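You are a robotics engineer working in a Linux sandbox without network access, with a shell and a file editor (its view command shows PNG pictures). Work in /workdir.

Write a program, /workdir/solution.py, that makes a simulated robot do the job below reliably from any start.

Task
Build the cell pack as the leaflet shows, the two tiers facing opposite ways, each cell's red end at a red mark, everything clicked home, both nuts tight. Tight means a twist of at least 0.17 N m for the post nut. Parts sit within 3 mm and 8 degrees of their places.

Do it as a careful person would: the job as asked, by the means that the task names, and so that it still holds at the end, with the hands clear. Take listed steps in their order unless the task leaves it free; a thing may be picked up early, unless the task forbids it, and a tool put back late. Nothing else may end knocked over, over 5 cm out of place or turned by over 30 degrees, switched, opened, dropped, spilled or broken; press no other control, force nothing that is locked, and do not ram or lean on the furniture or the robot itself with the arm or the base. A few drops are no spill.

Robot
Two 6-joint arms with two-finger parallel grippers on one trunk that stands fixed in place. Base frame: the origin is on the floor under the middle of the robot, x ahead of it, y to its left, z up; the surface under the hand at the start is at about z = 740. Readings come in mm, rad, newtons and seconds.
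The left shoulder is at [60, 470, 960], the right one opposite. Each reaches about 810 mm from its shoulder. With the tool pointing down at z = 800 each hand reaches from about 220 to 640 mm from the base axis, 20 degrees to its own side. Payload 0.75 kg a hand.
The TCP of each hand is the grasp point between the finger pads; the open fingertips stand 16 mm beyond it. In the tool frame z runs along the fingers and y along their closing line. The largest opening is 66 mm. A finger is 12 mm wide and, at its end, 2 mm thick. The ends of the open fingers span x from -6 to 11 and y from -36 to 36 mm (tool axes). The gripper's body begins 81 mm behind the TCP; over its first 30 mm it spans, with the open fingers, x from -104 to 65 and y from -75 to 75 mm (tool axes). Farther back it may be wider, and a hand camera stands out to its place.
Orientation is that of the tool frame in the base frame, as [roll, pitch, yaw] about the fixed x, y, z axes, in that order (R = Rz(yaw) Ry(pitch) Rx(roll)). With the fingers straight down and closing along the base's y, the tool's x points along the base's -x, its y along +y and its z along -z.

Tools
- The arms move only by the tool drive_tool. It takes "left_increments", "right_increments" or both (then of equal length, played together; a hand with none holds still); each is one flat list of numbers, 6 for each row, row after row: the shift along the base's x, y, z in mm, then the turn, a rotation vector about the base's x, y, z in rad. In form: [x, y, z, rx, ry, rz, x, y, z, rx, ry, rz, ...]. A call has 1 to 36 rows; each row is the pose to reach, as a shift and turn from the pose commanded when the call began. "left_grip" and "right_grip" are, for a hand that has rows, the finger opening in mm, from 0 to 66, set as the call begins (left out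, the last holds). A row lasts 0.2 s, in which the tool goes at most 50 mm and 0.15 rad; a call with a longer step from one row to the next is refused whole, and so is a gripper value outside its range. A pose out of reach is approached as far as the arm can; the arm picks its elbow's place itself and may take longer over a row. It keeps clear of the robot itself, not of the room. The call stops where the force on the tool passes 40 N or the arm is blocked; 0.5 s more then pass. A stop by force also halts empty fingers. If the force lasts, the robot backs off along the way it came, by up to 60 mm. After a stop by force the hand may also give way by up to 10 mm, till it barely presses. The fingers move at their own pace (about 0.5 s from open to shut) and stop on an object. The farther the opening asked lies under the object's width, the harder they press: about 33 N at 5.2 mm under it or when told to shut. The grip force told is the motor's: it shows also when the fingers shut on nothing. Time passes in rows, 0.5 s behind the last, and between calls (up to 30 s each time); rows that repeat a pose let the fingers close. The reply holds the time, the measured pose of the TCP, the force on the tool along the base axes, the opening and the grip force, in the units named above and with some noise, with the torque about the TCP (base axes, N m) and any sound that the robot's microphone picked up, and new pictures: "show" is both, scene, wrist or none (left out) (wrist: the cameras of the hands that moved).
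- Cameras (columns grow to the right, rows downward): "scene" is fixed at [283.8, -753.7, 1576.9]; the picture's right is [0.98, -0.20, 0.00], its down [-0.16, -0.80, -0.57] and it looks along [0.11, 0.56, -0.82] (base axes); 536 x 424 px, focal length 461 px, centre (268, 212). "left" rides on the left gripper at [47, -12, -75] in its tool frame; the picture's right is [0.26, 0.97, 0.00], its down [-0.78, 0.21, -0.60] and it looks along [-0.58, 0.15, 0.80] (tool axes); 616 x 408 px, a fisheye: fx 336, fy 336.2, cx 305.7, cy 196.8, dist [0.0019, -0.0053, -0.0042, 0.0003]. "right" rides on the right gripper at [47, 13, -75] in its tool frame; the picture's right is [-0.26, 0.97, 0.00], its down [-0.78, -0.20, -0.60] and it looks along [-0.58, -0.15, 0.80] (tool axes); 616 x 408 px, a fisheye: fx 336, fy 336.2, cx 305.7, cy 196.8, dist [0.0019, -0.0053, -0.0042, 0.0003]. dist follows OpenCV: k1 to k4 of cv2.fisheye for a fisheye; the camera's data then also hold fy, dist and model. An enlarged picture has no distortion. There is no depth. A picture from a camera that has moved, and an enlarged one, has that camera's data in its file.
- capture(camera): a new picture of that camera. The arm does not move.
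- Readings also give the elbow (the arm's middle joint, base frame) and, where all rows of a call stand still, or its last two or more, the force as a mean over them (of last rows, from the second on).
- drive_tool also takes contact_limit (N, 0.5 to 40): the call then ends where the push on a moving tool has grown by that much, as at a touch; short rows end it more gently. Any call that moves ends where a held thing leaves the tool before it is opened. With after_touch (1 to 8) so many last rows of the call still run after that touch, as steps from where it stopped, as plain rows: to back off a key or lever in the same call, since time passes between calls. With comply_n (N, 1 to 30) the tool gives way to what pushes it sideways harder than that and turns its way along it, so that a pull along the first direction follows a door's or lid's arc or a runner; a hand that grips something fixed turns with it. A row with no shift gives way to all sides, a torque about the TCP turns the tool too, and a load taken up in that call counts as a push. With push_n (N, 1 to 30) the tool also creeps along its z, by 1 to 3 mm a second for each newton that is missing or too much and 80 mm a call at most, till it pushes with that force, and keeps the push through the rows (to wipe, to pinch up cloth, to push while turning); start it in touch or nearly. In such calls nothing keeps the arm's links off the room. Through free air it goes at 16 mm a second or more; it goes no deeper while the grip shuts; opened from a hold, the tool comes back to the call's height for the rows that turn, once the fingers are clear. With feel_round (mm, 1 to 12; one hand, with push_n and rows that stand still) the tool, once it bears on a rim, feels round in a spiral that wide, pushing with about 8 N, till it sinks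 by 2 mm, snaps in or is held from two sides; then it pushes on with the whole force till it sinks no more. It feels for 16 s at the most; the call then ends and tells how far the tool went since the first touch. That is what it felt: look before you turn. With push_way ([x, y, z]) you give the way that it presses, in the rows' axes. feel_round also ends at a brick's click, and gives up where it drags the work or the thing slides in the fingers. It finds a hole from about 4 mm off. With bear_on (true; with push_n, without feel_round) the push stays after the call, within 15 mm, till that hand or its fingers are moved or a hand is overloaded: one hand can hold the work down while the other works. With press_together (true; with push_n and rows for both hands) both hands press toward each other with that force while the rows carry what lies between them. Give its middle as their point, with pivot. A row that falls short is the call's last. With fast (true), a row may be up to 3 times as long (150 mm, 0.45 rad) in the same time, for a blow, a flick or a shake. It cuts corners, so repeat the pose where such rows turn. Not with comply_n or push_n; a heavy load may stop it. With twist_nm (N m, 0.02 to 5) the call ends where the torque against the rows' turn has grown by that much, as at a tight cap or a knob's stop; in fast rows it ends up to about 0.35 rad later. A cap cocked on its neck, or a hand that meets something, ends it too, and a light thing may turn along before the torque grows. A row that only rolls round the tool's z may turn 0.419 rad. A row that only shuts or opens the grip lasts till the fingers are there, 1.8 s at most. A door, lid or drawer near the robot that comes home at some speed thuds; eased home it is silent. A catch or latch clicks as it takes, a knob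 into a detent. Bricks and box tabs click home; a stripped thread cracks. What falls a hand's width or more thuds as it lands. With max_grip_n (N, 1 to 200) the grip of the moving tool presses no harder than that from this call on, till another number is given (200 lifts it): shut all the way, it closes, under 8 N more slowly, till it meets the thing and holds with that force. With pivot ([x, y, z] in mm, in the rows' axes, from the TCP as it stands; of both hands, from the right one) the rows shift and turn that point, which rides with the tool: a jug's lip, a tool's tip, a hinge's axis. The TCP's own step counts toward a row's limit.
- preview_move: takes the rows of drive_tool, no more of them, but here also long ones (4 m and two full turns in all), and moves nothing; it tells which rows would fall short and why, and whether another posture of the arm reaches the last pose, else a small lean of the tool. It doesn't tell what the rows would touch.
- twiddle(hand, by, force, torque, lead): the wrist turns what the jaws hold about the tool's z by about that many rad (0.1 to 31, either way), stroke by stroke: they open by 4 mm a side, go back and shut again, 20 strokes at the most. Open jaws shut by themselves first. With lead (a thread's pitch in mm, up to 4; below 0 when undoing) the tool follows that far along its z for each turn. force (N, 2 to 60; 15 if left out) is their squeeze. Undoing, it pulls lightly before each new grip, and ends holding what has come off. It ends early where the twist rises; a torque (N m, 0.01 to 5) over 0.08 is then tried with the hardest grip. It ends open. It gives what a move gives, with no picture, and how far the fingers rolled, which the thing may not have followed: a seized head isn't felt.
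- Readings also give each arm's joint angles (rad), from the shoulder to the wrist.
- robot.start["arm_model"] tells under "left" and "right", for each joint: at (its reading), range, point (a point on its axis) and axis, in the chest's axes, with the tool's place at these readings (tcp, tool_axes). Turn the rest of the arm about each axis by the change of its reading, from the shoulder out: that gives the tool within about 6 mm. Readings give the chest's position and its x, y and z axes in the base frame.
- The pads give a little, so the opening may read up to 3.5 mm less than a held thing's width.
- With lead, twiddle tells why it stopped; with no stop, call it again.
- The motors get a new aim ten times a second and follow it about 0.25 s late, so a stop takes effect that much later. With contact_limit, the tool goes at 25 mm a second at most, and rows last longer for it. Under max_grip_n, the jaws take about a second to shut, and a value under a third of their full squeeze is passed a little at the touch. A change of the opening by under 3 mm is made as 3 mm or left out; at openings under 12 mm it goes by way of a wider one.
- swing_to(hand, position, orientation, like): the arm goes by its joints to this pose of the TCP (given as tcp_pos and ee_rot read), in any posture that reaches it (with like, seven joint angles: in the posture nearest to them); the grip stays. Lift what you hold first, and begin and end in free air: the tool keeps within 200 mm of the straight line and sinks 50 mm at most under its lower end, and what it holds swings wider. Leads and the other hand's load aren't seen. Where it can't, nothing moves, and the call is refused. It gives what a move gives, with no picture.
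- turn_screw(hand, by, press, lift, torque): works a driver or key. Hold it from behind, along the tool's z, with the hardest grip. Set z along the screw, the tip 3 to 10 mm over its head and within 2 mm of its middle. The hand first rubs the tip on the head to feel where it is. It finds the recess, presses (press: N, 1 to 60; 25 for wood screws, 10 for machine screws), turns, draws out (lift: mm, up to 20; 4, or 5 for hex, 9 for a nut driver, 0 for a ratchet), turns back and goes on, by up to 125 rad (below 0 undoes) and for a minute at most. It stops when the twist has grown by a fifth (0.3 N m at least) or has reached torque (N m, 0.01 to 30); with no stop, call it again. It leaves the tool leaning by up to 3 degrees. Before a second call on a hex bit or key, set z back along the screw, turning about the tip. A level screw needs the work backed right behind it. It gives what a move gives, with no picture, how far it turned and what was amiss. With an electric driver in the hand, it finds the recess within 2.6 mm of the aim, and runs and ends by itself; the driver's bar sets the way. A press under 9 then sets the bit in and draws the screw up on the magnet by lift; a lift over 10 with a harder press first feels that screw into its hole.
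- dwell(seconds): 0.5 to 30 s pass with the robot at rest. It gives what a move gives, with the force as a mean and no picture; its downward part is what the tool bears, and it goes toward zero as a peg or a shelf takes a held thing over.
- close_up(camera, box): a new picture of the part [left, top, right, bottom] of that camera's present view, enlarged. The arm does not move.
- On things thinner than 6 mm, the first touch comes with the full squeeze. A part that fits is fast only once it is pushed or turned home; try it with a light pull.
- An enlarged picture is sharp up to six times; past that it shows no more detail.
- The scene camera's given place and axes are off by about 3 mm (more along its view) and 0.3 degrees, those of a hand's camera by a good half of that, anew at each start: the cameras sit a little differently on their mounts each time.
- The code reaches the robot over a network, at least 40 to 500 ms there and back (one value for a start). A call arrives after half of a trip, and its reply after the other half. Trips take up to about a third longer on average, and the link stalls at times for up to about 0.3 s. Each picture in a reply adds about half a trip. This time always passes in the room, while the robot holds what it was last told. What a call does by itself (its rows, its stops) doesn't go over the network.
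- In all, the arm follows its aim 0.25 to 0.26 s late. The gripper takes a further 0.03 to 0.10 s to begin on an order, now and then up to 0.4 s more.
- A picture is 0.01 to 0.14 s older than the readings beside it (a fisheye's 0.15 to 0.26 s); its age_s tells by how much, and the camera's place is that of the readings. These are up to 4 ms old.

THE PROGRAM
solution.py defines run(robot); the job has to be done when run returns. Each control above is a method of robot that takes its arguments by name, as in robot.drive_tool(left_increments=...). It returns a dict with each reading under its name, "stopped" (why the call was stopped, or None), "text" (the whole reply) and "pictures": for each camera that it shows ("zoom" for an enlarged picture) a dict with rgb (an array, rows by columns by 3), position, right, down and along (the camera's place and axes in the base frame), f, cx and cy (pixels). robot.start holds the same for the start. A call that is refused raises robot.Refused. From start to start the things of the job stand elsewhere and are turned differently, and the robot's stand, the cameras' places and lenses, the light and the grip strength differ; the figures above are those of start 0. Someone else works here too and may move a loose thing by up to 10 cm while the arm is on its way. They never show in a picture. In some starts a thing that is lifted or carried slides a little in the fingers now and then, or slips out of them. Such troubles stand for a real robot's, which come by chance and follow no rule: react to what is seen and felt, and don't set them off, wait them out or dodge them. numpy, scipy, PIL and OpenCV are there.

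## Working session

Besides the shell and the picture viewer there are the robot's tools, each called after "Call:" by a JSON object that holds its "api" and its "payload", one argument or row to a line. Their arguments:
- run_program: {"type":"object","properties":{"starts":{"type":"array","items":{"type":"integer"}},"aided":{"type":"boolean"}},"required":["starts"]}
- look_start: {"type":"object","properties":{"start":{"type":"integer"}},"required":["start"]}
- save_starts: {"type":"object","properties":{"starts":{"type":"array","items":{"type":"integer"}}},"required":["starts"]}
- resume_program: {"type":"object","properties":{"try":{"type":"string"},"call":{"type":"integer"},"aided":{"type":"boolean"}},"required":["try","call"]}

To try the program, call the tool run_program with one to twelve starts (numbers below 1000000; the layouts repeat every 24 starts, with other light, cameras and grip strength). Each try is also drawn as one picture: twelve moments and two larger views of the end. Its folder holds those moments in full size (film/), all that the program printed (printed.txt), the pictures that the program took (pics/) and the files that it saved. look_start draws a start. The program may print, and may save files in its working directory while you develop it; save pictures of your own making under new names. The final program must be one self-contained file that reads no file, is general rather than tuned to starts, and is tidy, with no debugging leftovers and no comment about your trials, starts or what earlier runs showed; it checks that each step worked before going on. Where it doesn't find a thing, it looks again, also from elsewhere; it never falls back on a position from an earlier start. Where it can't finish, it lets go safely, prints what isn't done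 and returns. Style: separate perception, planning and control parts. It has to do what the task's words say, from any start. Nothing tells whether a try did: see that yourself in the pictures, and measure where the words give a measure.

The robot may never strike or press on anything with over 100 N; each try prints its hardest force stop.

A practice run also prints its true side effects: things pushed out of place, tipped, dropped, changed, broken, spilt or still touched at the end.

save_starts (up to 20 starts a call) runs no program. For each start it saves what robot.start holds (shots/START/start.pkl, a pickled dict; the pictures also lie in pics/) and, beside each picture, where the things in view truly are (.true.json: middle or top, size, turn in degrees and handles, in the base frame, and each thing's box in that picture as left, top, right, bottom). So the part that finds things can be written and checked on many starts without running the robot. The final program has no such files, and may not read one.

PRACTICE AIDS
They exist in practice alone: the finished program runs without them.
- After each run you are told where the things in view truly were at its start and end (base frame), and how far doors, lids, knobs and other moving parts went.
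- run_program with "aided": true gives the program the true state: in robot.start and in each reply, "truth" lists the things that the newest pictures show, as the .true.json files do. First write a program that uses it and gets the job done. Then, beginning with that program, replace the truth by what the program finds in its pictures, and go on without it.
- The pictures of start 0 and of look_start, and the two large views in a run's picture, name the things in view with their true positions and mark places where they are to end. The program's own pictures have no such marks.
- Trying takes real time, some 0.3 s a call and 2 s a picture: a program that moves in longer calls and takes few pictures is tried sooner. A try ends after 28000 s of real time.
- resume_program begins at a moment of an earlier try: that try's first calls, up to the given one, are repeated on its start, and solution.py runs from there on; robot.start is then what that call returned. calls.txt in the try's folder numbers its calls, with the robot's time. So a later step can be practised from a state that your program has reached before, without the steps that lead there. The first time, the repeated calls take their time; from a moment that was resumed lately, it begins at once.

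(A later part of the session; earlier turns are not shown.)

```bash
cd /workdir; cat src/b_parts.py src/g_plan.py
```

```text
# =====================================================================================
# The parts. The pack's frame has its origin under the middle between the posts, x away
# from the robot, y along the posts' line and z up.
# =====================================================================================

WHITE, RED, YELLOW, GREEN = (230, 230, 230), (210, 40, 40), (230, 190, 30), (40, 160, 70)
TEAL, BRASS, STEEL, SLATE = (30, 160, 170), (190, 140, 30), (170, 170, 170), (75, 78, 92)
DARK, BLACK, GROUND, FINGER = (45, 45, 50), (15, 15, 15), (150, 150, 150), (1, 2, 3)
MAT_BLUE, WOOD, SMOKE = (145, 155, 180), (215, 200, 160), (105, 120, 145)

MAT_Z, TABLE_Z, RISER = 750.0, 740.0, 8.0
ROW_PITCH, MAT_SPAN, TABLE_SPAN = 270.0, ((-206.5, 118.5), (-399.5, 399.5)), ((-272, 400), (-750, 750))
BAYS = (-73.5, -46.5, -19.5, 19.5, 46.5, 73.5)
PLATE, TIER, BAY_FLOOR = 7.2, 22.7, 2.9
PLATE_SPAN = (-55.6, 49.6), (-117.6, 117.6)
POST_Y, POST_TOP = 99.0, 65.0
CELL_RADIUS, CELL_LENGTH = 9.15, 65.0
DECK_TOP, BLOCK_TOP, SOCKET_TOP = 5.0, 18.9, 16.0
SOCKET_AT, SLOT_Y = (-28.0, -56.0), 19.0
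NUT_TOP, BLADE, NOSE = 17.0, 11.5, 9.0
FUSE_SIZE, PLUG_SIZE, COVER_SIZE = (8.9, 28.8, 21.3), (9.8, 16.6, 19.6), (20.0, 80.0, 40.2)


def mark(xs, ys, z, colour):
    return box(xs, ys, (z, z + 0.05), colour)


def tray_shape(z):
    """One tier of bays with its red marks at +x."""
    top, floor = z + TIER, z + BAY_FLOOR
    solids = [box((-44, 44), (-87, 87), (z, floor), WHITE), box((-34, 34), (-4.9, 4.9), (z, top - 0.3), WHITE)]
    for side in (-1, 1):
        wall = ((44, z), (44, top), (34.8, top), (32.9, top - 3.1), (32.9, z))
        solids.append(Solid([(side * x, y, h) for x, h in wall for y in (-87, 87)], WHITE))
        solids.append(box((-16, 16), (side * 87, side * 111), (z, top), WHITE))
    divider = ((9.6, z), (9.6, z + 11.9), (11.6, z + 14.5), (13.5, z + 14.5), (13.5, z))
    for y in BAYS:
        solids += [Solid([(x, y + side * d, h) for d, h in divider for x in (-32.9, 32.9)], WHITE) for side in (-1, 1)]
        solids += [mark((35.5, 43.4), around(y, 22), top, RED), box((44, 44.05), around(y, 22), (z + 7.6, z + 20.8), RED),
                   mark(around(20, 15), around(y, 4), floor, RED), mark(around(20, 4), around(y, 15), floor, RED)]
    return solids


def deck_shape():
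    solids = [box((-44, 44), (-110.5, 110.5), (0, DECK_TOP), SLATE), box((-8, 8), (-38, 38), (DECK_TOP, BLOCK_TOP), DARK),
              mark((-24, -15), (-31, -7), DECK_TOP, GREEN), mark((-24, -15), (7, 31), DECK_TOP, YELLOW),
              box((16.1, 40), (-70, 70), (DECK_TOP, 6.4), GREEN),
              box(around(SOCKET_AT[0], 12.1), around(SOCKET_AT[1], 19.1), (DECK_TOP, SOCKET_TOP), YELLOW)]
    solids += [box(around(27.5, 10.8), around(y, 9.9), (6.4, 8.5), DARK) for y in (-55, -40, -10, 25, 40, 55)]
    for side in (-1, 1):
        solids.append(rod((0, side * 98.7, 0), 2, 4.1, (DECK_TOP, DECK_TOP + 0.05), BLACK))
        solids.append(mark(around(0, 5.7), around(side * SLOT_Y, 27.7), BLOCK_TOP, BLACK))
    return solids


def base_shape():
    posts = [rod((0, side * POST_Y, 0), 2, 2.85, (PLATE, POST_TOP), STEEL, 12) for side in (-1, 1)]
    return tray_shape(PLATE) + posts + [box(*PLATE_SPAN, (0, PLATE - 0.3), DARK), box((-55.3, -45.7), (42.4, 69.8), (PLATE - 0.3, 18.6), YELLOW)]


def holder_shape():
    return tray_shape(0) + [rod((0, side * POST_Y, 0), 2, 3.9, (TIER, TIER + 0.05), BLACK) for side in (-1, 1)]


def mat_shape():
    """The mat with its pegs and stands, and the table under it."""
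    solids = [box(*MAT_SPAN, (TABLE_Z - MAT_Z, 0), MAT_BLUE), box(*TABLE_SPAN, (-40, TABLE_Z - MAT_Z), WOOD)]
    solids += [box(around(x, 7.8), around(side * (166 + 19 * k), 2.8), (0, 3.7), DARK)
               for x in (-125.2, -173.5) for side in (-1, 1) for k in range(12)]
    stands = ((-15.5, 12.5, 19.5, 10), (42, 9.6, 32.5, 13), (100.5, 9.6, 32.5, 13))
    return solids + [box(around(-173, thick), around(y, wide), (0, high), DARK) for y, thick, wide, high in stands]


def coloured(solids):
    return [solid for solid in solids if solid.colour in (RED, YELLOW, GREEN, TEAL, BRASS)]


def block(size, colour, bevel=0.0):
    return box(around(0, size[0]), around(0, size[1]), (0, size[2]), colour, bevel)


def fuse_shape(colour):
    return [block(FUSE_SIZE, colour, 0.5)] + [box((-0.5, 0.5), (side * 4.5, side * 12.5), (-BLADE, 0), STEEL) for side in (-1, 1)]


def cover_shape():
    points = block(np.add(COVER_SIZE, (0, 0, 1)), SMOKE, 1.0).points - EZ
    return [Solid(points[points[:, 2] > -0.5], SMOKE)]


class Grip:
    """A place to hold a part by. The fingers come down the frame's z, close along its y and reach `depths` below it.

    The point `centre` of the pads (along the tool's x) goes to one of the `spots` on the frame's x.
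    """

    def __init__(self, frame, width, depths, spots=(0,), centre=3.6):
        self.frame, self.width, self.depths, self.spots, self.centre = frame, width, depths, spots, centre


def block_grips(size, axes):
    """Grips on a block from each of its sides, closing along some of its axes."""
    size, grips = np.array(size), []
    for up in np.vstack([np.eye(3), -np.eye(3)]):
        for across in (np.eye(3)[axis] for axis in axes if not up[axis]):
            along = np.cross(across, up)
            height, length = np.abs(up) @ size, np.abs(along) @ size
            depth = min(height / 2 - 0.7, 6.0)
            frame = pose(EZ * size[2] / 2 + up * max(height / 2 - 9, 0), np.stack([along, across, up], 1))
            grips.append(Grip(frame, across @ size, (depth, depth - 3), np.linspace(-1, 1, 3 if length < 30 else 5) * (length / 2 - 7)))
    return grips


class Kind:
    """A sort of part: its shape, its grips, its first solids' tints, the turns in which it rests and those that leave it the same."""

    def __init__(self, name, shape, grips=(), tints=(), rests=((0, 0, 0),), twins=((0, 0, 0),), squeeze=200.0, convincing=0.7):
        self.name, self.shape, self.grips, self.tints, self.squeeze, self.convincing = name, shape, grips, tints, squeeze, convincing
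        self.skin = skin(shape, 4.0) if grips else None
        self.cores = [solid.middle + 0.7 * (skin([solid], solid.radius / 4) - solid.middle) for solid in shape[:len(tints)]]
        self.twins = np.array([spin(turn) for turn in twins])
        self.rests = [self.resting(spin(turn)) for turn in rests]

    def resting(self, turned):
        """The pose in which the part, so turned, lies centred on the level z = 0."""
        points = apply(turned, np.vstack([solid.points for solid in self.shape]))
        middle = (points.min(0) + points.max(0)) / 2
        return shift(-middle[0], -middle[1], -points[:, 2].min()) @ turned


IS_RED, IS_GOLD, IS_GREEN, IS_TEAL = range(4)
QUARTER = np.pi / 2
UPRIGHT, ON_FACE, ON_END, UPSIDE_DOWN = (0, 0, 0), (0, QUARTER, 0), (QUARTER, 0, 0), (0, np.pi, 0)
EITHER_WAY = ((0, 0, 0), (0, 0, np.pi))

MAT = Kind('mat', mat_shape())
BASE = Kind('base', base_shape(), [Grip(shift(z=PLATE + TIER - 3.8), 9.8, (3.3,), (-12, -6, 0, 6, 12))])
HOLDER = Kind('upper holder', holder_shape(), [Grip(flat(x, y, TIER - 9, QUARTER), 11.0, (7.0, 3.0), (-1.5, 0, 1.5))
                                             for x in (-38.5, 38.5) for y in BAYS[2:4]])
DECK = Kind('fuse deck', deck_shape(), [Grip(flat(0, 0, BLOCK_TOP - 7, QUARTER), 16.0, (5.0,), (-8, 0, 8))])
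CELL = Kind('cell', [rod((0, 0, 0), 0, CELL_RADIUS, (-31.75, 16.75), TEAL), rod((0, 0, 0), 0, CELL_RADIUS, (16.75, 31.75), RED)],
            [Grip(np.eye(4), 2 * CELL_RADIUS, (4.0,), (-16, -8, 0, 8, 16))], (IS_TEAL, IS_RED),
            twins=[EX * angle * DEG for angle in (0, -5, 5, -10, 10, -20, 20, -32, 32)])
NUT = Kind('nut', [rod((0, 0, 0), 2, 11.15, (8, NUT_TOP), BRASS), rod((0, 0, 0), 2, 6.8, (0, 8), BRASS),
                   rod((0, 0, 0), 2, 3.28, (NUT_TOP, NUT_TOP + 0.05), BLACK)],
           [Grip(shift(z=12.5), 22.5, (9.0,), centre=2.0), Grip(pose(EZ * 12.5, rot(ON_FACE)), 22.5, (7.0,)),
            Grip(pose(EZ * 12.5, rot(UPSIDE_DOWN)), 22.5, (3.3,))], (IS_GOLD,), (UPRIGHT, (0, 70 * DEG, 0), ON_FACE, UPSIDE_DOWN),
           [EZ * angle * DEG for angle in range(0, 360, 10)], convincing=0.45)
YELLOW_FUSE, GREEN_FUSE = (Kind(name, fuse_shape(colour), block_grips(FUSE_SIZE, (0, 1)), (tint,), (ON_FACE, ON_END), EITHER_WAY)
                           for name, colour, tint in (('yellow fuse', YELLOW, IS_GOLD), ('green fuse', GREEN, IS_GREEN)))
PLUG = Kind('plug', [block(PLUG_SIZE, RED, 0.9), box(around(0, 5.5), around(0, 12.7), (-NOSE, 0), YELLOW, 0.2)],
            block_grips(PLUG_SIZE, (0, 1)), (IS_RED, IS_GOLD), (ON_FACE, ON_END), EITHER_WAY)
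COVER = Kind('cover', cover_shape(), block_grips(COVER_SIZE, (0, 2)), (), (ON_FACE, UPRIGHT, UPSIDE_DOWN, ON_END), EITHER_WAY, 15.0, 0.6)

LARGE = (BASE, HOLDER, DECK)
STOCK = {CELL: 12, NUT: 2, YELLOW_FUSE: 1, GREEN_FUSE: 1, PLUG: 1}

# Room to leave for the leaflet behind the mat and the cloth beside it.
SURROUNDINGS = [box((135, 400), (-235, 235), (-10, 350), WHITE), box((-40, 400), (-800, -425), (-10, 60), DARK)]
# The robot's own stand, which it keeps its hands clear of.
STAND_SHAPE = [box((100, 180), (-600, 600), (700, 850), DARK), box((100, 158), (-600, 600), (700, 950), DARK)]


class Seat:
    """A part's `home` in the pack, with heights above that: at `entry` its `guides` meet the pack, `bite` lower they are surely
    in, and at `give` it may be let go. It is pressed with `forces` while held, and after that on its `top`.
    """

    def __init__(self, name, kind, home, guides, entry, top, forces=(), bite=3.0, give=0.0):
        self.name, self.kind, self.home, self.guides = name, kind, home, np.array(guides, float)
        self.entry, self.top, self.forces, self.bite, self.give = entry, top, forces, bite, give
        self.clicks = kind not in (HOLDER, DECK, NUT)
        self.shape = moved(kind.shape, home)


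def cell_seats(tier, z, yaw):
    return [Seat(f'{tier} cell {k + 1}', CELL, flat(0, BAYS[k], z + BAY_FLOOR + CELL_RADIUS, yaw), [(-32, 0, 0), (32, 0, 0)],
                 20.0, 8.2, bite=2.0, give=10.5) for k in (5, 4, 0, 1, 2, 3)]


HOLDER_Z, DECK_Z = PLATE + TIER, PLATE + 2 * TIER
HOLES, RISING = [(0, -POST_Y, 0), (0, POST_Y, 0)], (10, 15, 20, 25)
HOLDER_SEAT = Seat('upper holder', HOLDER, flat(0, 0, HOLDER_Z, np.pi), HOLES, POST_TOP - HOLDER_Z, TIER, (14,))
DECK_SEAT = Seat('fuse deck', DECK, shift(z=DECK_Z), HOLES, POST_TOP - DECK_Z, BLOCK_TOP, (14,))
NUT_SEATS = [Seat(f'{side} nut', NUT, shift(0, y, DECK_Z + DECK_TOP), [(0, 0, 0)], POST_TOP - DECK_Z - DECK_TOP, NUT_TOP, bite=0.8)
             for side, y in (('left', POST_Y), ('right', -POST_Y))]
FUSE_SEATS = [Seat(kind.name, kind, shift(0, y, DECK_Z + BLOCK_TOP), [(0, -8, -BLADE), (0, 8, -BLADE)], BLADE, FUSE_SIZE[2], RISING)
              for kind, y in ((YELLOW_FUSE, SLOT_Y), (GREEN_FUSE, -SLOT_Y))]
COVER_SEAT = Seat('cover', COVER, shift(z=DECK_Z + DECK_TOP), [(0, -38, 0), (0, 38, 0)], BLOCK_TOP - DECK_TOP, COVER_SIZE[2])
PLUG_SEAT = Seat('plug', PLUG, shift(*SOCKET_AT, DECK_Z + SOCKET_TOP), [(0, -5, -NOSE), (0, 5, -NOSE)], NOSE, PLUG_SIZE[2], RISING)
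LEAFLET = [*cell_seats('lower', PLATE, 0), HOLDER_SEAT, *cell_seats('upper', HOLDER_Z, np.pi), DECK_SEAT, *NUT_SEATS, *FUSE_SEATS, COVER_SEAT, PLUG_SEAT]


# =====================================================================================
# Planning
# =====================================================================================

HOVER = 35.0
ROW_SHIFT, ROW_TURN = 40.0, 0.135


def leaning(yaw, tilt=0.0, towards=0.0):
    """The tool's orientation: turned about the vertical, then tilted to point towards a heading."""
    return rot(np.array([np.sin(towards), -np.cos(towards), 0]) * tilt) @ rot(EZ * yaw) @ DOWN


ORIENTATIONS = np.array([leaning(yaw * DEG, tilt * DEG, towards * DEG) for yaw in range(0, 360, 15)
                         for tilt in range(0, 51, 10) for towards in range(0, 360 if tilt else 1, 30)])


def plan_view(arm, relief, target, wish, distance):
    """Joint angles that bring a point well into the camera's picture, with the tool turned about as wished."""
    camera, off_axis = arm.given_mount[:3, 3], 24 * DEG
    sight = unit(np.array([-np.sin(off_axis), -camera[1] / 150, np.cos(off_axis)]))
    unlike = np.arccos(np.clip((np.einsum('nij,ij->n', ORIENTATIONS, wish) - 1) / 2, -1, 1)) \
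        + 2 * np.arccos(np.clip(ORIENTATIONS[:, :, 2] @ wish[:, 2], -1, 1))
    for far in distance * np.array([1, 1.25, 1.6, 2]):
        tools = poses(target - ORIENTATIONS @ (camera + far * sight), ORIENTATIONS)
        reached = np.flatnonzero(arm.slack(arm.joints(tools, 1)) > 0.08)
        best = reached[np.argsort(unlike[reached])[:150]]
        free = best[relief.room(tools[best], hand_cloud(WIDEST, WIDEST), Relief.TRAVEL) > 10]
        if len(free):
            return arm.joints(tools[free[0]])
    return None


def plan_transit(arm, relief, start, goal, gaps, load=None):
    """Joint angles from start to goal, raised on the way so that the hand and its load (points on the tool) pass over everything."""
    plain = np.linspace(start, goal, 41)
    tools = arm.true_pose(plain)
    clouds = list(hand_cloud(*gaps))
    if load is not None:
        clouds[0] = np.vstack([clouds[0], load])
    lack = np.maximum(-relief.room(tools, clouds, Relief.TRAVEL), 0)
    run = np.linalg.norm(np.diff(tools[:, :3, 3], axis=0), axis=1) + 100 * np.abs(np.diff(plain[:, 3:], axis=0)).max(1)
    run = np.r_[0, np.cumsum(run)]
    tools[:, 2, 3] += (lack - 0.5 * np.abs(run - run[:, None])).max(1)
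    raised = np.clip(plain + wrap(arm.joints(tools) - plain), JOINT_LOW, JOINT_HIGH)
    return np.vstack([start, raised, goal])


def paced(arm, path, pace=1.0):
    """A path cut into rows, at a share of the greatest speed, starting and ending gently."""
    tools = arm.read_pose(path)
    steps = np.array([between(a, b) for a, b in zip(tools, tools[1:])])
    effort = np.maximum(np.linalg.norm(steps[:, :3], axis=1) / ROW_SHIFT, np.linalg.norm(steps[:, 3:], axis=1) / ROW_TURN)
    effort = np.r_[0, np.cumsum(effort + 1e-6)]
    counts = np.arange(1, int(effort[-1] / pace / 0.93) + 4)
    speeds = np.minimum(1, np.minimum(0.4 * counts, 0.3 * counts[::-1] - 0.15))
    return np.stack([np.interp(np.cumsum(speeds) / speeds.sum() * effort[-1], effort, joint) for joint in path.T], 1)


LEANS = np.arange(-45, 46, 7.5) * DEG
GOOD_ENOUGH = 3.0


def raised(places, height):
    return shift(z=height) @ places


@lru_cache(maxsize=None)
def grasps_of(kind):
    """The ways to hold a part: the tool's poses in its frame, the widths between the fingers, and how poor each hold is."""
    grasps = []
    for grip in kind.grips:
        for flip, lean, spot, depth in product((0, np.pi), LEANS, grip.spots, grip.depths):
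            turn, tip = rot(EY * lean) @ rot(EZ * flip) @ DOWN, np.array([spot, 0, 5 * abs(np.sin(lean)) - depth])
            grasps.append((grip.frame @ pose(tip - turn @ [grip.centre, 0, TIP[2]], turn), grip.width,
                           0.02 * abs(spot) + 0.15 * (grip.depths[0] - depth)))
    return [np.array(column) for column in zip(*grasps)]


def reach_costs(arm, tools, rise=HOVER):
    """How awkward each pose of the tool is for the arm and its camera; inf where the arm can't come down to it."""
    tilt = np.arccos(np.clip(-tools[:, 2, 2], -1, 1))
    costs, some = np.full(len(tools), np.inf), np.flatnonzero(tilt < 68 * DEG)
    low, high = arm.joints(tools[some], 1), arm.joints(raised(tools[some], rise), 1)
    slack = np.minimum(arm.slack(low), arm.slack(high)) - (np.abs(low - high).max(1) > 1)
    grazing = np.arccos(np.clip(tools[some, 2, :3] @ unit(arm.given_mount[:3, 3] - TIP), -1, 1))
    costs[some] = np.where(slack > 0.03, tilt[some] ** 2 + 2 * ramp(slack, 0.35, 0) ** 2 + ramp(grazing, 45 * DEG, 90 * DEG), np.inf)
    return costs


class Stances:
    """For each grasp of a part at a pose, with one arm: its cost, the best twin of that pose, the fingers' opening and the lift needed.

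    The fingers open by one of `spreads` (mm, cost) beyond the part's width; the part may stay up to `give` above the pose.
    """

    PICKING, PUTTING = ((12, 0.0), (6, 0.8), (3.5, 2.5)), ((3.5, 0.0),)

    def __init__(self, arm, relief, kind, place, spreads, give=0.0, rise=HOVER, wanted=True):
        grasps, widths, _ = grasps_of(kind)
        twins = place @ kind.twins
        twin, grasp = np.nonzero(np.broadcast_to(wanted, (len(twins), len(grasps))))
        tools = twins[twin] @ grasps[grasp]
        reach = reach_costs(arm, tools, rise) + 3 * tools[:, 2, 1] ** 2
        table = np.full((len(spreads), len(twins), len(grasps), 2), np.inf)
        for width, (k, (spread, penalty)) in product(set(widths), enumerate(spreads)):
            some = np.flatnonzero(np.isfinite(reach) & (widths[grasp] == width))
            clouds = hand_cloud(width, width + spread)
            lift = np.maximum(-relief.room(tools[some], clouds, Relief.TIGHT), 0)
            some, lift = some[lift <= give], lift[lift <= give]
            cramped = np.clip(-relief.room(tools[some], clouds, Relief.AMPLE) - lift, 0, 10)
            table[k, twin[some], grasp[some]] = np.stack([reach[some] + penalty + 0.15 * cramped + 0.15 * lift, lift], 1)
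        spread, twin = np.divmod(table[..., 0].reshape(-1, len(grasps)).argmin(0), len(twins))
        self.arm, self.kind, self.twins, self.openings = arm, kind, kind.twins[twin], widths + np.array(spreads)[spread, 0]
        self.costs, self.lifts = table[spread, twin, np.arange(len(grasps))].T
        self.place = place


class Transfer:
    """The best way for one arm to take a part from one stance to another."""

    def __init__(self, pick, put):
        grasps, widths, flaws = grasps_of(pick.kind)
        costs = pick.costs + put.costs + flaws
        k = costs.argmin()
        self.arm, self.cost, self.number, self.grasp, self.width = pick.arm, costs[k], k, grasps[k], widths[k]
        self.pick_twin, self.opening, self.goal, self.put_twin = pick.twins[k], pick.openings[k], put.place, put.twins[k]
        self.pick, self.seat = pick, None


def cheapest(plans):
    return min((plan for plan in plans if plan is not None and np.isfinite(plan.cost)), key=lambda plan: plan.cost, default=None)


def pick_stances(arms, relief, thing):
    return [Stances(arm, relief, thing.kind, thing.place, Stances.PICKING, give=1.0) for arm in arms]


def seat_stances(arms, relief, seat, pack):
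    """The stances in a seat. The more upright the hand, the surer its aim; a nut it has to hold quite upright."""
    tilts = np.arccos(np.clip(-grasps_of(seat.kind)[0][:, 2, 2], -1, 1))
    wanted = tilts < {NUT: 2, COVER: 46}.get(seat.kind, 180) * DEG
    stances = [Stances(arm, relief, seat.kind, pack @ seat.home, Stances.PUTTING, seat.give + 1.0, seat.entry + 25, wanted) for arm in arms]
    for stance in stances:
        stance.costs = stance.costs + (seat.kind is not CELL) * tilts ** 2
    return stances


def free_places(relief, kind, rests, near, count):
    """Poses in which a part can rest on level ground with room round it, at a number of spots near a point."""
    spots = corners(np.arange(282, 583, 12), np.arange(-600, 601, 12), [0])
    spots[:, 2] = relief.height(spots)
    spots = spots[np.isin(spots[:, 2].round(), (MAT_Z, TABLE_Z))]
    spots, places = spots[np.argsort(np.linalg.norm(spots[:, :2] - near[:2], axis=1))], []
    for rest in rests:
        turned = poses(np.zeros(3), turns(2, np.arange(0, 1 if kind is NUT and abs(rest[2, 2]) > 0.9 else 360, 30) * DEG))
        feet = thinned(apply(rest, kind.skin) * [1, 1, 0], 10) @ turned[:, :3, :3].transpose(0, 2, 1)
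        fits = np.stack([(relief.height(spots[:, None] + foot, 18).max(1) < spots[:, 2] + 0.5)
                         & (relief.height(spots[:, None] + 0.6 * foot, -8).min(1) > spots[:, 2] - 0.5) for foot in feet], 1)
        for _ in range(count):
            left = np.flatnonzero(fits.any(1))
            if len(left):
                k = left[fits[left[:8]].sum(1).argmax()]
                places += list(shift(*spots[k]) @ turned[fits[k]] @ rest)
                fits[np.linalg.norm(spots - spots[k], axis=1) < 55] = False
    return places


def transfer_to(picks, relief, place):
    return cheapest(Transfer(pick, Stances(pick.arm, relief, pick.kind, place, Stances.PICKING[:1], 1.0, wanted=np.isfinite(pick.costs)))
                    for pick in picks if np.isfinite(pick.costs).any())


def plan_stopover(picks, puts, relief, kind, direct):
    """The first of two transfers that take a part to its seat by way of a free place; unless `direct`, one that stands it up more."""
    plans, askew = [], 10 * np.arccos(np.clip(-grasps_of(kind)[0][:, 2, 2], -1, 1))
    rests = [rest for rest in kind.rests if kind is not NUT or rest[2, 2] > (0.9 if direct else -0.5)]
    for place in free_places(relief, kind, rests, np.array([370, 0]), 7 if direct else 3):
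        first = transfer_to(picks, relief, place)
        if first:
            onward = [(put.arm, put.costs if direct else askew) for put in puts]
            first.cost += min((Stances(arm, relief, kind, place, Stances.PICKING[:1], 1.0, wanted=np.isfinite(costs)).costs + costs).min()
                              for arm, costs in onward)
            plans.append(first)
    return cheapest(plans)


def plan_removal(picks, relief, thing, rests):
    """A transfer of a part to a free place nearby, where it lies in one of some of its rests."""
    plans = []
    for place in free_places(relief, thing.kind, rests, thing.middle, 5):
        plan = transfer_to(picks, relief, place)
        if plan:
            step = between(thing.place @ plan.pick_twin, place @ plan.put_twin)
            plan.cost += np.linalg.norm(step[:3]) / 300 + 0.3 * np.linalg.norm(step[3:])
            plans.append(plan)
    return cheapest(plans)


def swept_by_base(start, goal, margin):
    """The room that the base takes on its way to a goal, with a margin there."""
    plate = corners(*PLATE_SPAN, (-40, 40))
    return Solid(np.vstack([apply(start, plate), apply(goal, plate + margin * np.sign(plate) * [1, 1, 0])]), GROUND)


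def plan_workplace(arms, world):
    """Where to slide the base so that each post is well within reach of an upright hand, and what is in the way of that."""
    base, mat, deck = (world.the(kind) for kind in (BASE, MAT, DECK))
    fixed = np.vstack([apply(mat.place, skin(MAT.shape[2:], 4.0)), apply(deck.place @ shift(y=8), DECK.skin)])
    movable = [(thing, apply(thing.place, thing.kind.skin)) for thing in world.things if thing not in (base, mat, deck)]
    choices = []
    for x, y in product(np.arange(430, 531, 2.5), range(-48, 49, 6)):
        goal = flat(x, y, MAT_Z, heading(mat.place[:, 0]))
        tools = [pose(apply(goal, (0, arm.sign * POST_Y, POST_TOP + 15)), DOWN) for arm in arms]
        slack = min(arm.joints(tool, 1)[2] - JOINT_LOW[2] for arm, tool in zip(arms, tools))
        spare = swept_by_base(base.place, goal, 0).distance(fixed).min() if slack > -0.2 else 0
        if spare > 0:
            narrow, wide = swept_by_base(base.place, goal, 10), swept_by_base(base.place, goal, 20)
            in_way = [thing for thing, points in movable if (narrow if thing.kind is HOLDER else wide).distance(points).min() < 2]
            choices.append((len(in_way) + 5 * (max(0.45 - slack, 0) / 0.45) ** 2 + 0.5 * ramp(spare, 5, 0) + abs(y) / 40, goal, in_way))
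    return min(choices, key=lambda choice: choice[0])[1:] if choices else (None, [])


def over_nut(nut, yaw):
    """The tool's pose for turning a nut on its post."""
    return flat(*nut.place[:3, 3], yaw) @ pose((-1.2, 0, 5.5 + TIP[2]), rot(EX * np.pi))


def plan_push(arm, relief, top, gap, now):
    """The tool's pose in which the fingertips best bear on the point `top`, whose y is their closing line."""
    tools = []
    for flip, lean in product((0, np.pi), LEANS):
        turn = rot(EY * lean) @ rot(EZ * flip) @ DOWN
        corner = TIP + 5 * EX * np.sign(-turn[2, 0]) * (abs(lean) > 0.01)
        tools.append(top @ pose(-turn @ corner, turn))
    tools = np.array(tools)
    costs = reach_costs(arm, tools, 25) + [0.4 * np.linalg.norm(between(now, tool)[3:]) for tool in tools]
    costs[relief.room(raised(tools, 1), hand_cloud(gap, gap)[1:], Relief.TIGHT[1:]) < 0] = np.inf
    return tools[costs.argmin()] if np.isfinite(costs.min()) else None
```

```bash
cd /workdir; cat src/i_skills.py
```

```text
# =====================================================================================
# Skills
# =====================================================================================

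ROLL_END, TIGHT, TWIST_AIM = 2.8, 0.17, 0.26
PUSHES = (12, 17, 22, 26, 30, 34)


class Worker:
    """Both hands, with what they can do to the things of the world. One hand works while the other is parked."""

    def __init__(self, robot):
        self.link, self.world = Link(robot), World()
        self.hands = {side: Hand(self.link, side) for side in ('left', 'right')}
        self.finder = Finder(self.world, [hand.arm for hand in self.hands.values()])
        self.parked = set()

    def nearer_hand(self, point):
        return self.hands['left' if point[1] > 0 else 'right']

    def working_hand(self, point):
        """The hand that is at work near a point, or else the nearer one."""
        near = [hand for hand in self.hands.values() if np.linalg.norm(hand.tool[:2, 3] - point[:2]) < 130 and hand not in self.parked]
        return near[0] if near else self.nearer_hand(point)

    def park(self, hand):
        if hand not in self.parked:
            self.travel(hand, hand.arm.joints(pose((310, hand.arm.sign * 520, 990), leaning(-hand.arm.sign * 0.5))))
            self.parked.add(hand)

    def engage(self, hand):
        for other in self.hands.values():
            if other is not hand:
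                self.park(other)
        self.parked.discard(hand)

    def travel(self, hand, goal, grip=None):
        """Go to joint angles, over everything in the way."""
        gaps = sorted(float(round(gap)) for gap in (hand.gap, hand.gap if grip is None else grip))
        load = apply(hand.load, hand.held.kind.skin) if hand.held else None
        for _ in range(3):
            path = plan_transit(hand.arm, self.world.relief([hand.held]), hand.q, goal, gaps, load)
            if hand.arm.true_pose(path[1])[2, 3] > hand.tool[2, 3] + 12:
                hand.follow(paced(hand.arm, path[:2]))
                path = path[1:]
            hand.follow(paced(hand.arm, path, 0.7 if hand.held else 1.0), grip=grip)
            hand.anchor()
            if np.abs(hand.q - goal).max() < 0.08:
                return
            self.lift(hand, 20)
        raise Failed(f'the {hand.side} hand does not get to its goal')

    def view(self, hand, target, wish, distance):
        """A picture of a point from about the wished side, or None if the hand can get none."""
        goal = plan_view(hand.arm, self.world.relief(), target, wish, distance)
        if goal is None:
            return None
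        self.engage(hand)
        self.travel(hand, goal, WIDEST)
        return hand.picture()

    def locate(self, hand, thing, reach):
        """Find a large part within a reach of where it is expected, looking from several sides if need be."""
        for yaw, along in ((0, 0), (-50, -0.5), (50, 0.5), (-90, 0), (0, 1), (0, -1)):
            target = thing.middle + EY * along * reach[1]
            picture = self.view(hand, target, leaning(hand.arm.sign * yaw * DEG), 300)
            if picture is not None and self.finder.sight(picture, thing, reach) is not None:
                return picture
        raise Failed(f'the {thing.kind.name} is not to be seen')

    def study(self, hand, thing, views):
        """Look at a large part from several sides (yaw, tilt, heading of the tilt, distance), to calibrate the arm."""
        for yaw, tilt, towards, distance in views:
            wish = leaning(hand.arm.sign * yaw * DEG, tilt * DEG, hand.arm.sign * towards * DEG)
            picture = self.view(hand, thing.middle + [0, hand.arm.sign * 20, 10], wish, distance)
            if picture is not None:
                self.finder.sight(picture, thing, (24, 24))

    def calibrate(self):
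        """Find the deck, the base, the holder and the mat, and learn from them how the arms err."""
        left, right, world = self.hands['left'], self.hands['right'], self.world
        round_side_part = ((0, 0, 0, 210), (70, 20, 90, 170), (-70, 25, -90, 170), (0, 35, 0, 200))
        round_base = ((-50, 30, -60, 190), (30, 20, -60, 200), (-100, 25, -90, 170))
        deck = world.add(DECK, flat(550, -320, MAT_Z + RISER, 0))
        self.finder.sight_fingers(self.locate(right, deck, (110, 200)))
        self.study(right, deck, round_side_part)
        base = world.add(BASE, shift(y=ROW_PITCH, z=-RISER) @ deck.place)
        self.locate(right, base, (110, 110))
        self.study(right, base, round_base)
        holder = world.add(HOLDER, base.place @ flat(0, ROW_PITCH, 0, np.pi))
        self.finder.sight_fingers(self.locate(left, holder, (130, 130)))
        self.study(left, holder, round_side_part)
        self.study(left, base, round_base)
        places = [shift(z=-RISER) @ deck.place @ shift(y=ROW_PITCH), base.place, holder.place @ flat(0, ROW_PITCH, 0, np.pi)]
        agreed = min(places, key=lambda place: sum(np.linalg.norm(place - other) for other in places))
        world.add(MAT, base.place if np.linalg.norm(agreed - base.place) < 10 else agreed)

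    def survey(self, round_number):
        """Look over the whole strip in front of the large parts, from other sides in each round, and note the loose parts."""
        mat, pictures = self.world.the(MAT), []
        spots = [(-150, y, 0) for y in range(490, -491, -140)] if round_number % 2 == 0 else \
            [(-130 - 50 * (k % 2), y, 0) for k, y in enumerate(range(-420, 421, 120))]
        for k, spot in enumerate(spots):
            target = apply(mat.place, spot)
            hand = self.nearer_hand(target)
            sign = hand.arm.sign
            wishes = (leaning(-sign * 120 * DEG, 10 * DEG, sign * 60 * DEG), leaning(0, 15 * DEG, np.pi), leaning(sign * 60 * DEG, 15 * DEG, -sign * 120 * DEG))
            picture = self.view(hand, target, wishes[(k % 2 + round_number) % 3], 240)
            if picture is not None:
                self.finder.scan(picture)
                pictures.append(picture)
        return pictures

    def close_looks(self, thing, headings):
        """Yield an enlarged picture of a small part from each heading from which it is clearly made out, and update its pose."""
        hand = self.nearer_hand(thing.middle)
        for towards in headings:
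            if self.view(hand, thing.middle, leaning(towards, 14 * DEG, towards), 140) is not None:
                picture = hand.close_up(thing.middle, thing.kind.shape[0].radius + 18)
                fit = self.finder.measure(picture, thing)
                if fit.share > thing.kind.convincing:
                    thing.place = fit.place
                    yield picture

    def inspect_cover(self, cover):
        """Look at the cover from several sides to tell which is the open one. Returns whether it is there."""
        across, votes = heading(cover.place[:, 0 if abs(cover.place[2, 2]) > 0.7 else 2]), []
        for picture in self.close_looks(cover, across + np.array([0, 180, 35, -145, -35, 145]) * DEG):
            votes.append(self.finder.open_side(picture, cover))
            if len(votes) > 1 and abs(sum(votes)) > 0.1:
                break
        if sum(votes) < 0:
            cover.place = cover.place @ pose(EZ * COVER_SIZE[2], rot(UPSIDE_DOWN))
        return bool(votes)

    def find_cover(self, pictures, middle, reach):
        found = self.finder.search_cover(pictures, middle, reach)
        for place in [place for _, place in found if abs(self.finder.ground(place[:3, 3]) - apply(place, COVER.skin)[:, 2].min()) < 5][:3]:
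            if self.inspect_cover(self.world.add(COVER, place)):
                return
            self.world.things.pop()

    def look_over(self, point):
        """Look at the surroundings of a point from three sides, and note the loose parts."""
        hand, pictures = self.nearer_hand(point), []
        for towards in hand.arm.sign * np.array([-160, -40, 80]) * DEG:
            picture = self.view(hand, np.r_[point[:2] - 30 * rot(EZ * towards)[:2, 0], MAT_Z], leaning(towards, 14 * DEG, towards), 250)
            if picture is not None:
                self.finder.scan(picture)
                pictures.append(picture)
        return pictures

    def look_for(self, thing):
        """Find a part again that has been moved or has fallen."""
        if thing.kind in LARGE:
            return self.relocate(thing)
        if thing in self.world.things:
            self.world.things.remove(thing)
        pictures = self.look_over(thing.middle)
        if thing.kind is COVER:
            self.find_cover(pictures, thing.middle, (130, 130))

    def relocate(self, thing):
        """Find a large part again, near where it was, on the mat or on the pack."""
        thing.landmark, last = None, thing.place
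        for yaw, along in ((0, 0), (-50, -70), (50, 70), (-90, 0), (0, -200), (0, 200)):
            centre = last[:3, 3] * [1, 1, 0] + [0, along, MAT_Z]
            hand = self.nearer_hand(centre)
            picture = self.view(hand, centre, leaning(hand.arm.sign * yaw * DEG), 300)
            for level in sorted({MAT_Z, MAT_Z if thing.kind is BASE else self.world.the(BASE).place[2, 3] + POST_TOP - 10}):
                thing.place = flat(*centre[:2], level, heading(last[:, 0]))
                fit = picture and self.finder.fit_level(picture, thing, (120, 120), 45)
                if fit:
                    thing.place = fit.place
                    return self.world.move_pack(self.world.the(BASE).place)
        thing.place = last
        raise Failed(f'the {thing.kind.name} is not to be found')

    def examine(self, hand, thing):
        """Measure a loose part, and its neighbours, from close above. Returns whether it shows clearly."""
        picture = hand.picture()
        self.finder.scan(picture)
        if thing not in self.world.things:
            return False
        if thing.kind in LARGE:
            fit = self.finder.fit_level(picture, thing) or self.finder.fit_level(picture, thing, (40, 40))
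        else:
            fit = self.finder.measure(hand.close_up(thing.middle, thing.kind.shape[0].radius + 14), thing)
        if fit is None or fit.share < thing.kind.convincing - 0.1:
            return False
        thing.place, thing.landmark = fit.place, None
        return True

    def clarify(self, thing):
        """Look again, from elsewhere, at a part that did not show where it was expected."""
        thing.failures += 1
        if thing.kind in LARGE or thing not in self.world.things or not next(self.close_looks(thing, (thing.failures + np.arange(3)) * 2.1), None):
            self.look_for(thing)

    def approach(self, thing, plan):
        """Bring a hand over a part and measure it. Returns the tool's pose for the grip, or None if the plan no longer holds."""
        hand = self.hands[plan.arm.side]
        self.engage(hand)
        self.travel(hand, hand.arm.joints(raised(thing.place @ plan.pick_twin @ plan.grasp, HOVER)), WIDEST)
        if not self.examine(hand, thing):
            self.clarify(thing)
            return None
        tools = raised(thing.place @ thing.kind.twins @ plan.grasp, HOVER)
        steps = np.array([between(hand.tool, tool) for tool in tools])
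        near = (np.linalg.norm(steps[:, :3], axis=1) < 20) & (np.linalg.norm(steps[:, 3:], axis=1) < 0.5)
        wanted = np.outer(near, np.arange(len(grasps_of(thing.kind)[0])) == plan.number)
        stance = Stances(hand.arm, self.world.relief([thing]), thing.kind, thing.place, Stances.PICKING, 2.0, 15, wanted)
        if not np.isfinite(stance.costs[plan.number]):
            return None
        plan.pick_twin, plan.opening = stance.twins[plan.number], stance.openings[plan.number]
        return raised(thing.place @ plan.pick_twin @ plan.grasp, stance.lifts[plan.number])

    def grasp(self, hand, thing, plan, tool):
        """Come down on a part and shut the fingers on it."""
        tips = TIP + np.outer([-0.5, 0.5], EY * plan.opening)
        hand.follow(hand.arm.joints(np.array([raised(tool, height) for height in (HOVER - 4, HOVER - 8, 22, 16, 10, 5, 2, 0.5, 0)])), grip=plan.opening)
        hand.settle(tool, tips, 1.5)
        nominal = inv(plan.grasp)
        hand.load = nudge(nominal, between(nominal, inv(hand.tool) @ thing.place @ plan.pick_twin) * [1, 0, 1, 0, 1, 0])
        hand.grip(0, max_grip_n=thing.kind.squeeze)
        if not -5 < hand.gap - plan.width < 2.5:
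            hand.grip(plan.opening)
            thing.failures += 1
            raise Failed(f'the fingers did not get hold of the {thing.kind.name}')
        hand.held, hand.plan, hand.hold_gap, thing.held = thing, plan, hand.gap, True

    def release(self, hand, opening):
        thing, hand.held = hand.held, None
        thing.place, thing.held = hand.tool @ hand.load @ inv(hand.plan.put_twin), False
        hand.grip(opening)

    def lift(self, hand, height):
        hand.line(raised(hand.tool, height), 10)
        hand.anchor()

    def measure_load(self, hand):
        """Measure how the held part sits in the fingers. Returns the whole picture."""
        thing, whole = hand.held, hand.picture()
        picture = whole if thing.kind in LARGE else hand.close_up(thing.middle, thing.kind.shape[0].radius + 14)
        fit = self.finder.fit_held(picture, thing)
        if fit.share > 0.45:
            thing.place, hand.load = fit.place, inv(picture.tool) @ fit.place
        return whole

    def set_down(self, hand):
        """Put the held part down on the place of its plan, if that is still free."""
        plan, thing = hand.plan, hand.held
        self.travel(hand, hand.arm.joints(raised(plan.goal @ plan.put_twin @ inv(hand.load), HOVER)))
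        self.finder.scan(self.measure_load(hand))
        points = apply(plan.goal, thing.kind.skin)
        if self.world.relief([thing]).height(points, 4).max() > points[:, 2].min() + 6:
            raise Failed(f'the place for the {thing.kind.name} is taken')
        tool = plan.goal @ plan.put_twin @ inv(hand.load)
        hand.line(raised(tool, 5))
        hand.sink(hand.miss(tool, [TIP])[1] + 6, [TIP])
        hand.command([hand.balance(hand.q)])
        self.release(hand, plan.width + 12)
        self.lift(hand, HOVER)

    def slide(self, hand, goal):
        """Drag the held base over the mat, aiming the farther ahead the more it lags."""
        tool, lead = goal @ inv(hand.load), np.zeros(6)
        for _ in range(5):
            hand.line(nudge(raised(tool, 3), lead), 7, rest=1)
            lag = between(hand.tool, tool) * [1, 1, 0, 0, 0, 1]
            if np.linalg.norm(lag[:2]) < 3:
                break
            lead = np.clip(lead + 0.9 * lag, -35, 35)
        hand.command(np.linspace(hand.aim, hand.balance(hand.q), 3)[1:])
        self.release(hand, 22)
        self.lift(hand, HOVER + 10)
        self.find_pack(hand)

    def find_pack(self, hand):
        picture = hand.picture()
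        if not any(self.finder.track_pack(picture, reach) for reach in (4, 9, 16)):
            raise Failed('the pack does not show clearly')

    def review_pack(self):
        """Look at the pack from above, and at what lies on and round it."""
        base = self.world.the(BASE)
        picture = self.view(self.working_hand(base.middle), base.middle, leaning(0), 220)
        if picture is not None and any(self.finder.track_pack(picture, reach) for reach in (4, 9, 16)):
            self.finder.scan(picture)
        else:
            self.relocate(base)

    def seated(self, hand, height=0.0):
        """The tool's pose at which the held part is a height above its seat."""
        return raised(self.world.the(BASE).place @ hand.plan.seat.home @ hand.plan.put_twin @ inv(hand.load), height)

    def rehearse(self, plan):
        """Measure the pack from where the hand will hold a part that is large enough to hide it."""
        hand = self.hands[plan.arm.side]
        self.engage(hand)
        self.travel(hand, hand.arm.joints(raised(plan.goal @ plan.put_twin @ plan.grasp, plan.seat.entry + 15)), WIDEST)
        self.find_pack(hand)

    def gauge(self, hand):
        """Measure the held part and, unless it hides that, the pack. Returns the part's guides in the tool's frame."""
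        self.measure_load(hand)
        if hand.held.kind not in LARGE:
            self.find_pack(hand)
        return apply(hand.load @ inv(hand.plan.put_twin), hand.plan.seat.guides)

    def enter(self, hand, seat, offset):
        """Line the held part up with its seat and lower it in, feeling for the way if it catches. Returns how high its guides stay."""
        def caught():
            return hand.miss(mouth, guides)[1] > -seat.bite

        guides = self.gauge(hand)
        hand.line(self.seated(hand, seat.entry + 7), 5)
        hand.settle(self.seated(hand, seat.entry + 6), guides, 2.5)
        if seat.kind is not CELL:
            guides = self.gauge(hand)
        mouth = shift(y=offset) @ self.seated(hand, seat.entry)
        hand.align(mouth, guides, 1.2 if seat.kind is CELL else 0.35)
        hand.sink(hand.miss(mouth, guides)[1] + 7, guides)
        if caught():
            hand.press(raised(mouth, -5), guides.mean(0), [7])
        if caught():
            hand.feel()
        if not caught() and seat.kind is not NUT:
            hand.line(self.seated(hand, seat.give), 3.5, rest=1)
            if seat.kind is not CELL:
                self.measure_load(hand)
        home = self.world.the(BASE).place @ seat.home
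        return (apply(hand.held.place @ inv(hand.plan.put_twin), seat.guides) - apply(home, seat.guides))[:, 2]

    def insert(self, hand):
        """Put the held part into its seat and let go of it. A cover that rides on one end is tried farther towards that end."""
        thing, seat, offset, clicks = hand.held, hand.plan.seat, 0.0, self.link.clicks
        self.travel(hand, hand.arm.joints(self.seated(hand, seat.entry + 20)))
        for _ in range(5):
            heights = self.enter(hand, seat, offset)
            if (heights.mean() if seat.kind is CELL else heights.max()) < seat.entry - seat.bite:
                break
            if seat.kind is COVER and np.ptp(heights) > 4:
                offset += 1.2 * np.sign(heights[1] - heights[0])
            self.lift(hand, seat.entry + 15 - heights.min())
        else:
            raise Failed(f'the {seat.name} does not go into its place')
        if seat.forces and self.link.clicks == clicks:
            hand.press(self.seated(hand), apply(hand.load @ inv(hand.plan.put_twin), seat.guides.mean(0)), seat.forces)
        thing.clicked = self.link.clicks > clicks
        if seat.kind is NUT:
            hand.bear_down(1.0)
            hand.roll(hand.aim[5] + 0.8, 0.2)
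        self.release(hand, hand.plan.width + (3.5 if seat.kind is CELL else 12))
        thing.seat, thing.place = seat, self.world.the(BASE).place @ seat.home
        if seat.kind is not NUT:
            self.lift(hand, 22)

    def check_seat(self, hand, thing):
        """See that a part is in its seat. Returns how high above its home it is; one that is astray counts as loose again."""
        seat = thing.seat
        self.find_pack(hand)
        picture = hand.picture() if thing.kind in LARGE else hand.close_up(thing.middle, thing.kind.shape[0].radius + 16)
        fit, place = self.finder.fit_seated(picture, thing, min(seat.entry, 11))
        if fit.share > thing.kind.convincing - 0.1 and np.linalg.norm(place[:2, 3]) < 2.5 and place[2, 2] > np.cos(8 * DEG) \
                and place[2, 3] < (seat.entry + 1 if thing.kind is NUT else seat.give + 4):
            return place[2, 3]
        thing.seat, thing.place = None, fit.place
        raise Failed(f'the {thing.kind.name} does not sit in its place')

    def push_home(self, hand, thing, along):
        """Press with the fingertips on a part, a share of its length off its middle: till it clicks, if it is one that does."""
        seat, clicks = thing.seat, self.link.clicks
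        top = shift(z=seat.top) @ thing.place @ shift(*along * np.diff(seat.guides, axis=0)[0] * (thing.kind in (CELL, COVER)))
        tool = plan_push(hand.arm, self.world.relief(), top, 8.0, hand.tool)
        if tool is None:
            raise Failed(f'the fingertips cannot get at the {thing.kind.name}')
        point, touch = apply(inv(tool), top[:3, 3]), raised(tool, seat.give + 2)
        step = between(hand.tool, raised(touch, 6))
        if np.linalg.norm(step[3:]) > 0.3 or np.linalg.norm(step[:2]) > 25 or step[2] > 0:
            self.travel(hand, hand.arm.joints(raised(touch, 20)), 8.0)
        hand.line(raised(touch, 6), 4, grip=8.0)
        hand.align(touch, [point], 1.2)
        hand.sink(hand.miss(touch, [point])[1] + 2, [point])
        hand.press(tool, point, PUSHES if seat.clicks else PUSHES[1:2])
        thing.clicked = self.link.clicks > clicks
        self.lift(hand, 30)

    def secure(self, hand, thing):
        """Make a part that is in its seat fast there: clicked home, lying flat, or screwed tight."""
        if thing.kind is NUT:
            self.tighten(hand, thing, self.run_down(hand, thing))
            hand.grip(36.0)
            return self.lift(hand, 25)
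        for along in (0, 0.25, -0.25):
            if not thing.clicked and (thing.seat.clicks or along):
                self.push_home(hand, thing, along)
            if thing.clicked:
                return
            self.view(hand, thing.middle, leaning(0, 30 * DEG, -hand.arm.sign * 20 * DEG), 170)
            if self.check_seat(hand, thing) < (0.7 if thing.seat.clicks else 2.0):
                return
        raise Failed(f'the {thing.seat.name} is not home')

    def regrip_nut(self, hand, nut, angle, squeeze):
        """Open, measure the pack and the nut on its post, wind the wrist back and shut again. Returns the nut's height over its seat."""
        if np.linalg.norm(hand.tool[:3, 3] - nut.middle) > 20:
            self.travel(hand, hand.arm.joints(raised(over_nut(nut, QUARTER), 30)), 36.0)
            self.find_pack(hand)
            hand.line(over_nut(nut, QUARTER), 5)
        hand.bear_down(0)
        hand.roll(hand.q[0] + hand.arm.sign * QUARTER, 0.4, grip=36.0)
        hand.anchor()
        height = self.check_seat(hand, nut)
        hand.roll(angle, 0.4)
        hand.settle(over_nut(nut, heading(hand.tool[:, 0])), [TIP], 0.8)
        hand.grip(0, max_grip_n=squeeze)
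        return height

    def run_down(self, hand, nut):
        """Spin a nut down its post with a light grip till it is felt and seen to sit. Returns the wrist's idle torque."""
        idle = []
        for _ in range(14):
            height = self.regrip_nut(hand, nut, -ROLL_END, 14.0)
            hand.bear_down(0.3 if height < nut.seat.entry - 2.5 else 1.0)
            if not hand.roll(ROLL_END, 0.3, twist_nm=0.09):
                idle.append(hand.twist)
            elif height < 1.8:
                return max(np.median(idle), 0.04) if idle else 0.06
        raise Failed('the nut does not run down its post')

    def tighten(self, hand, nut, idle):
        """Turn a nut on in small steps with the hardest grip, till the twist is well over what is asked. Returns that twist."""
        best = 0.0
        for _ in range(3):
            self.regrip_nut(hand, nut, -1.0, 200.0)
            twists = [0.0]
            while len(twists) < 20 and best < TWIST_AIM:
                hand.roll(hand.aim[5] + (0.04 if twists[-1] > 0.1 else 0.08), 0.05)
                twists.append(hand.twist - idle)
                best = max(best, min(twists[-2:]))
            hand.roll(hand.q[5], 0.05)
            if best > TIGHT + 0.03:
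                return best
        raise Failed('the nut does not get tight')
```

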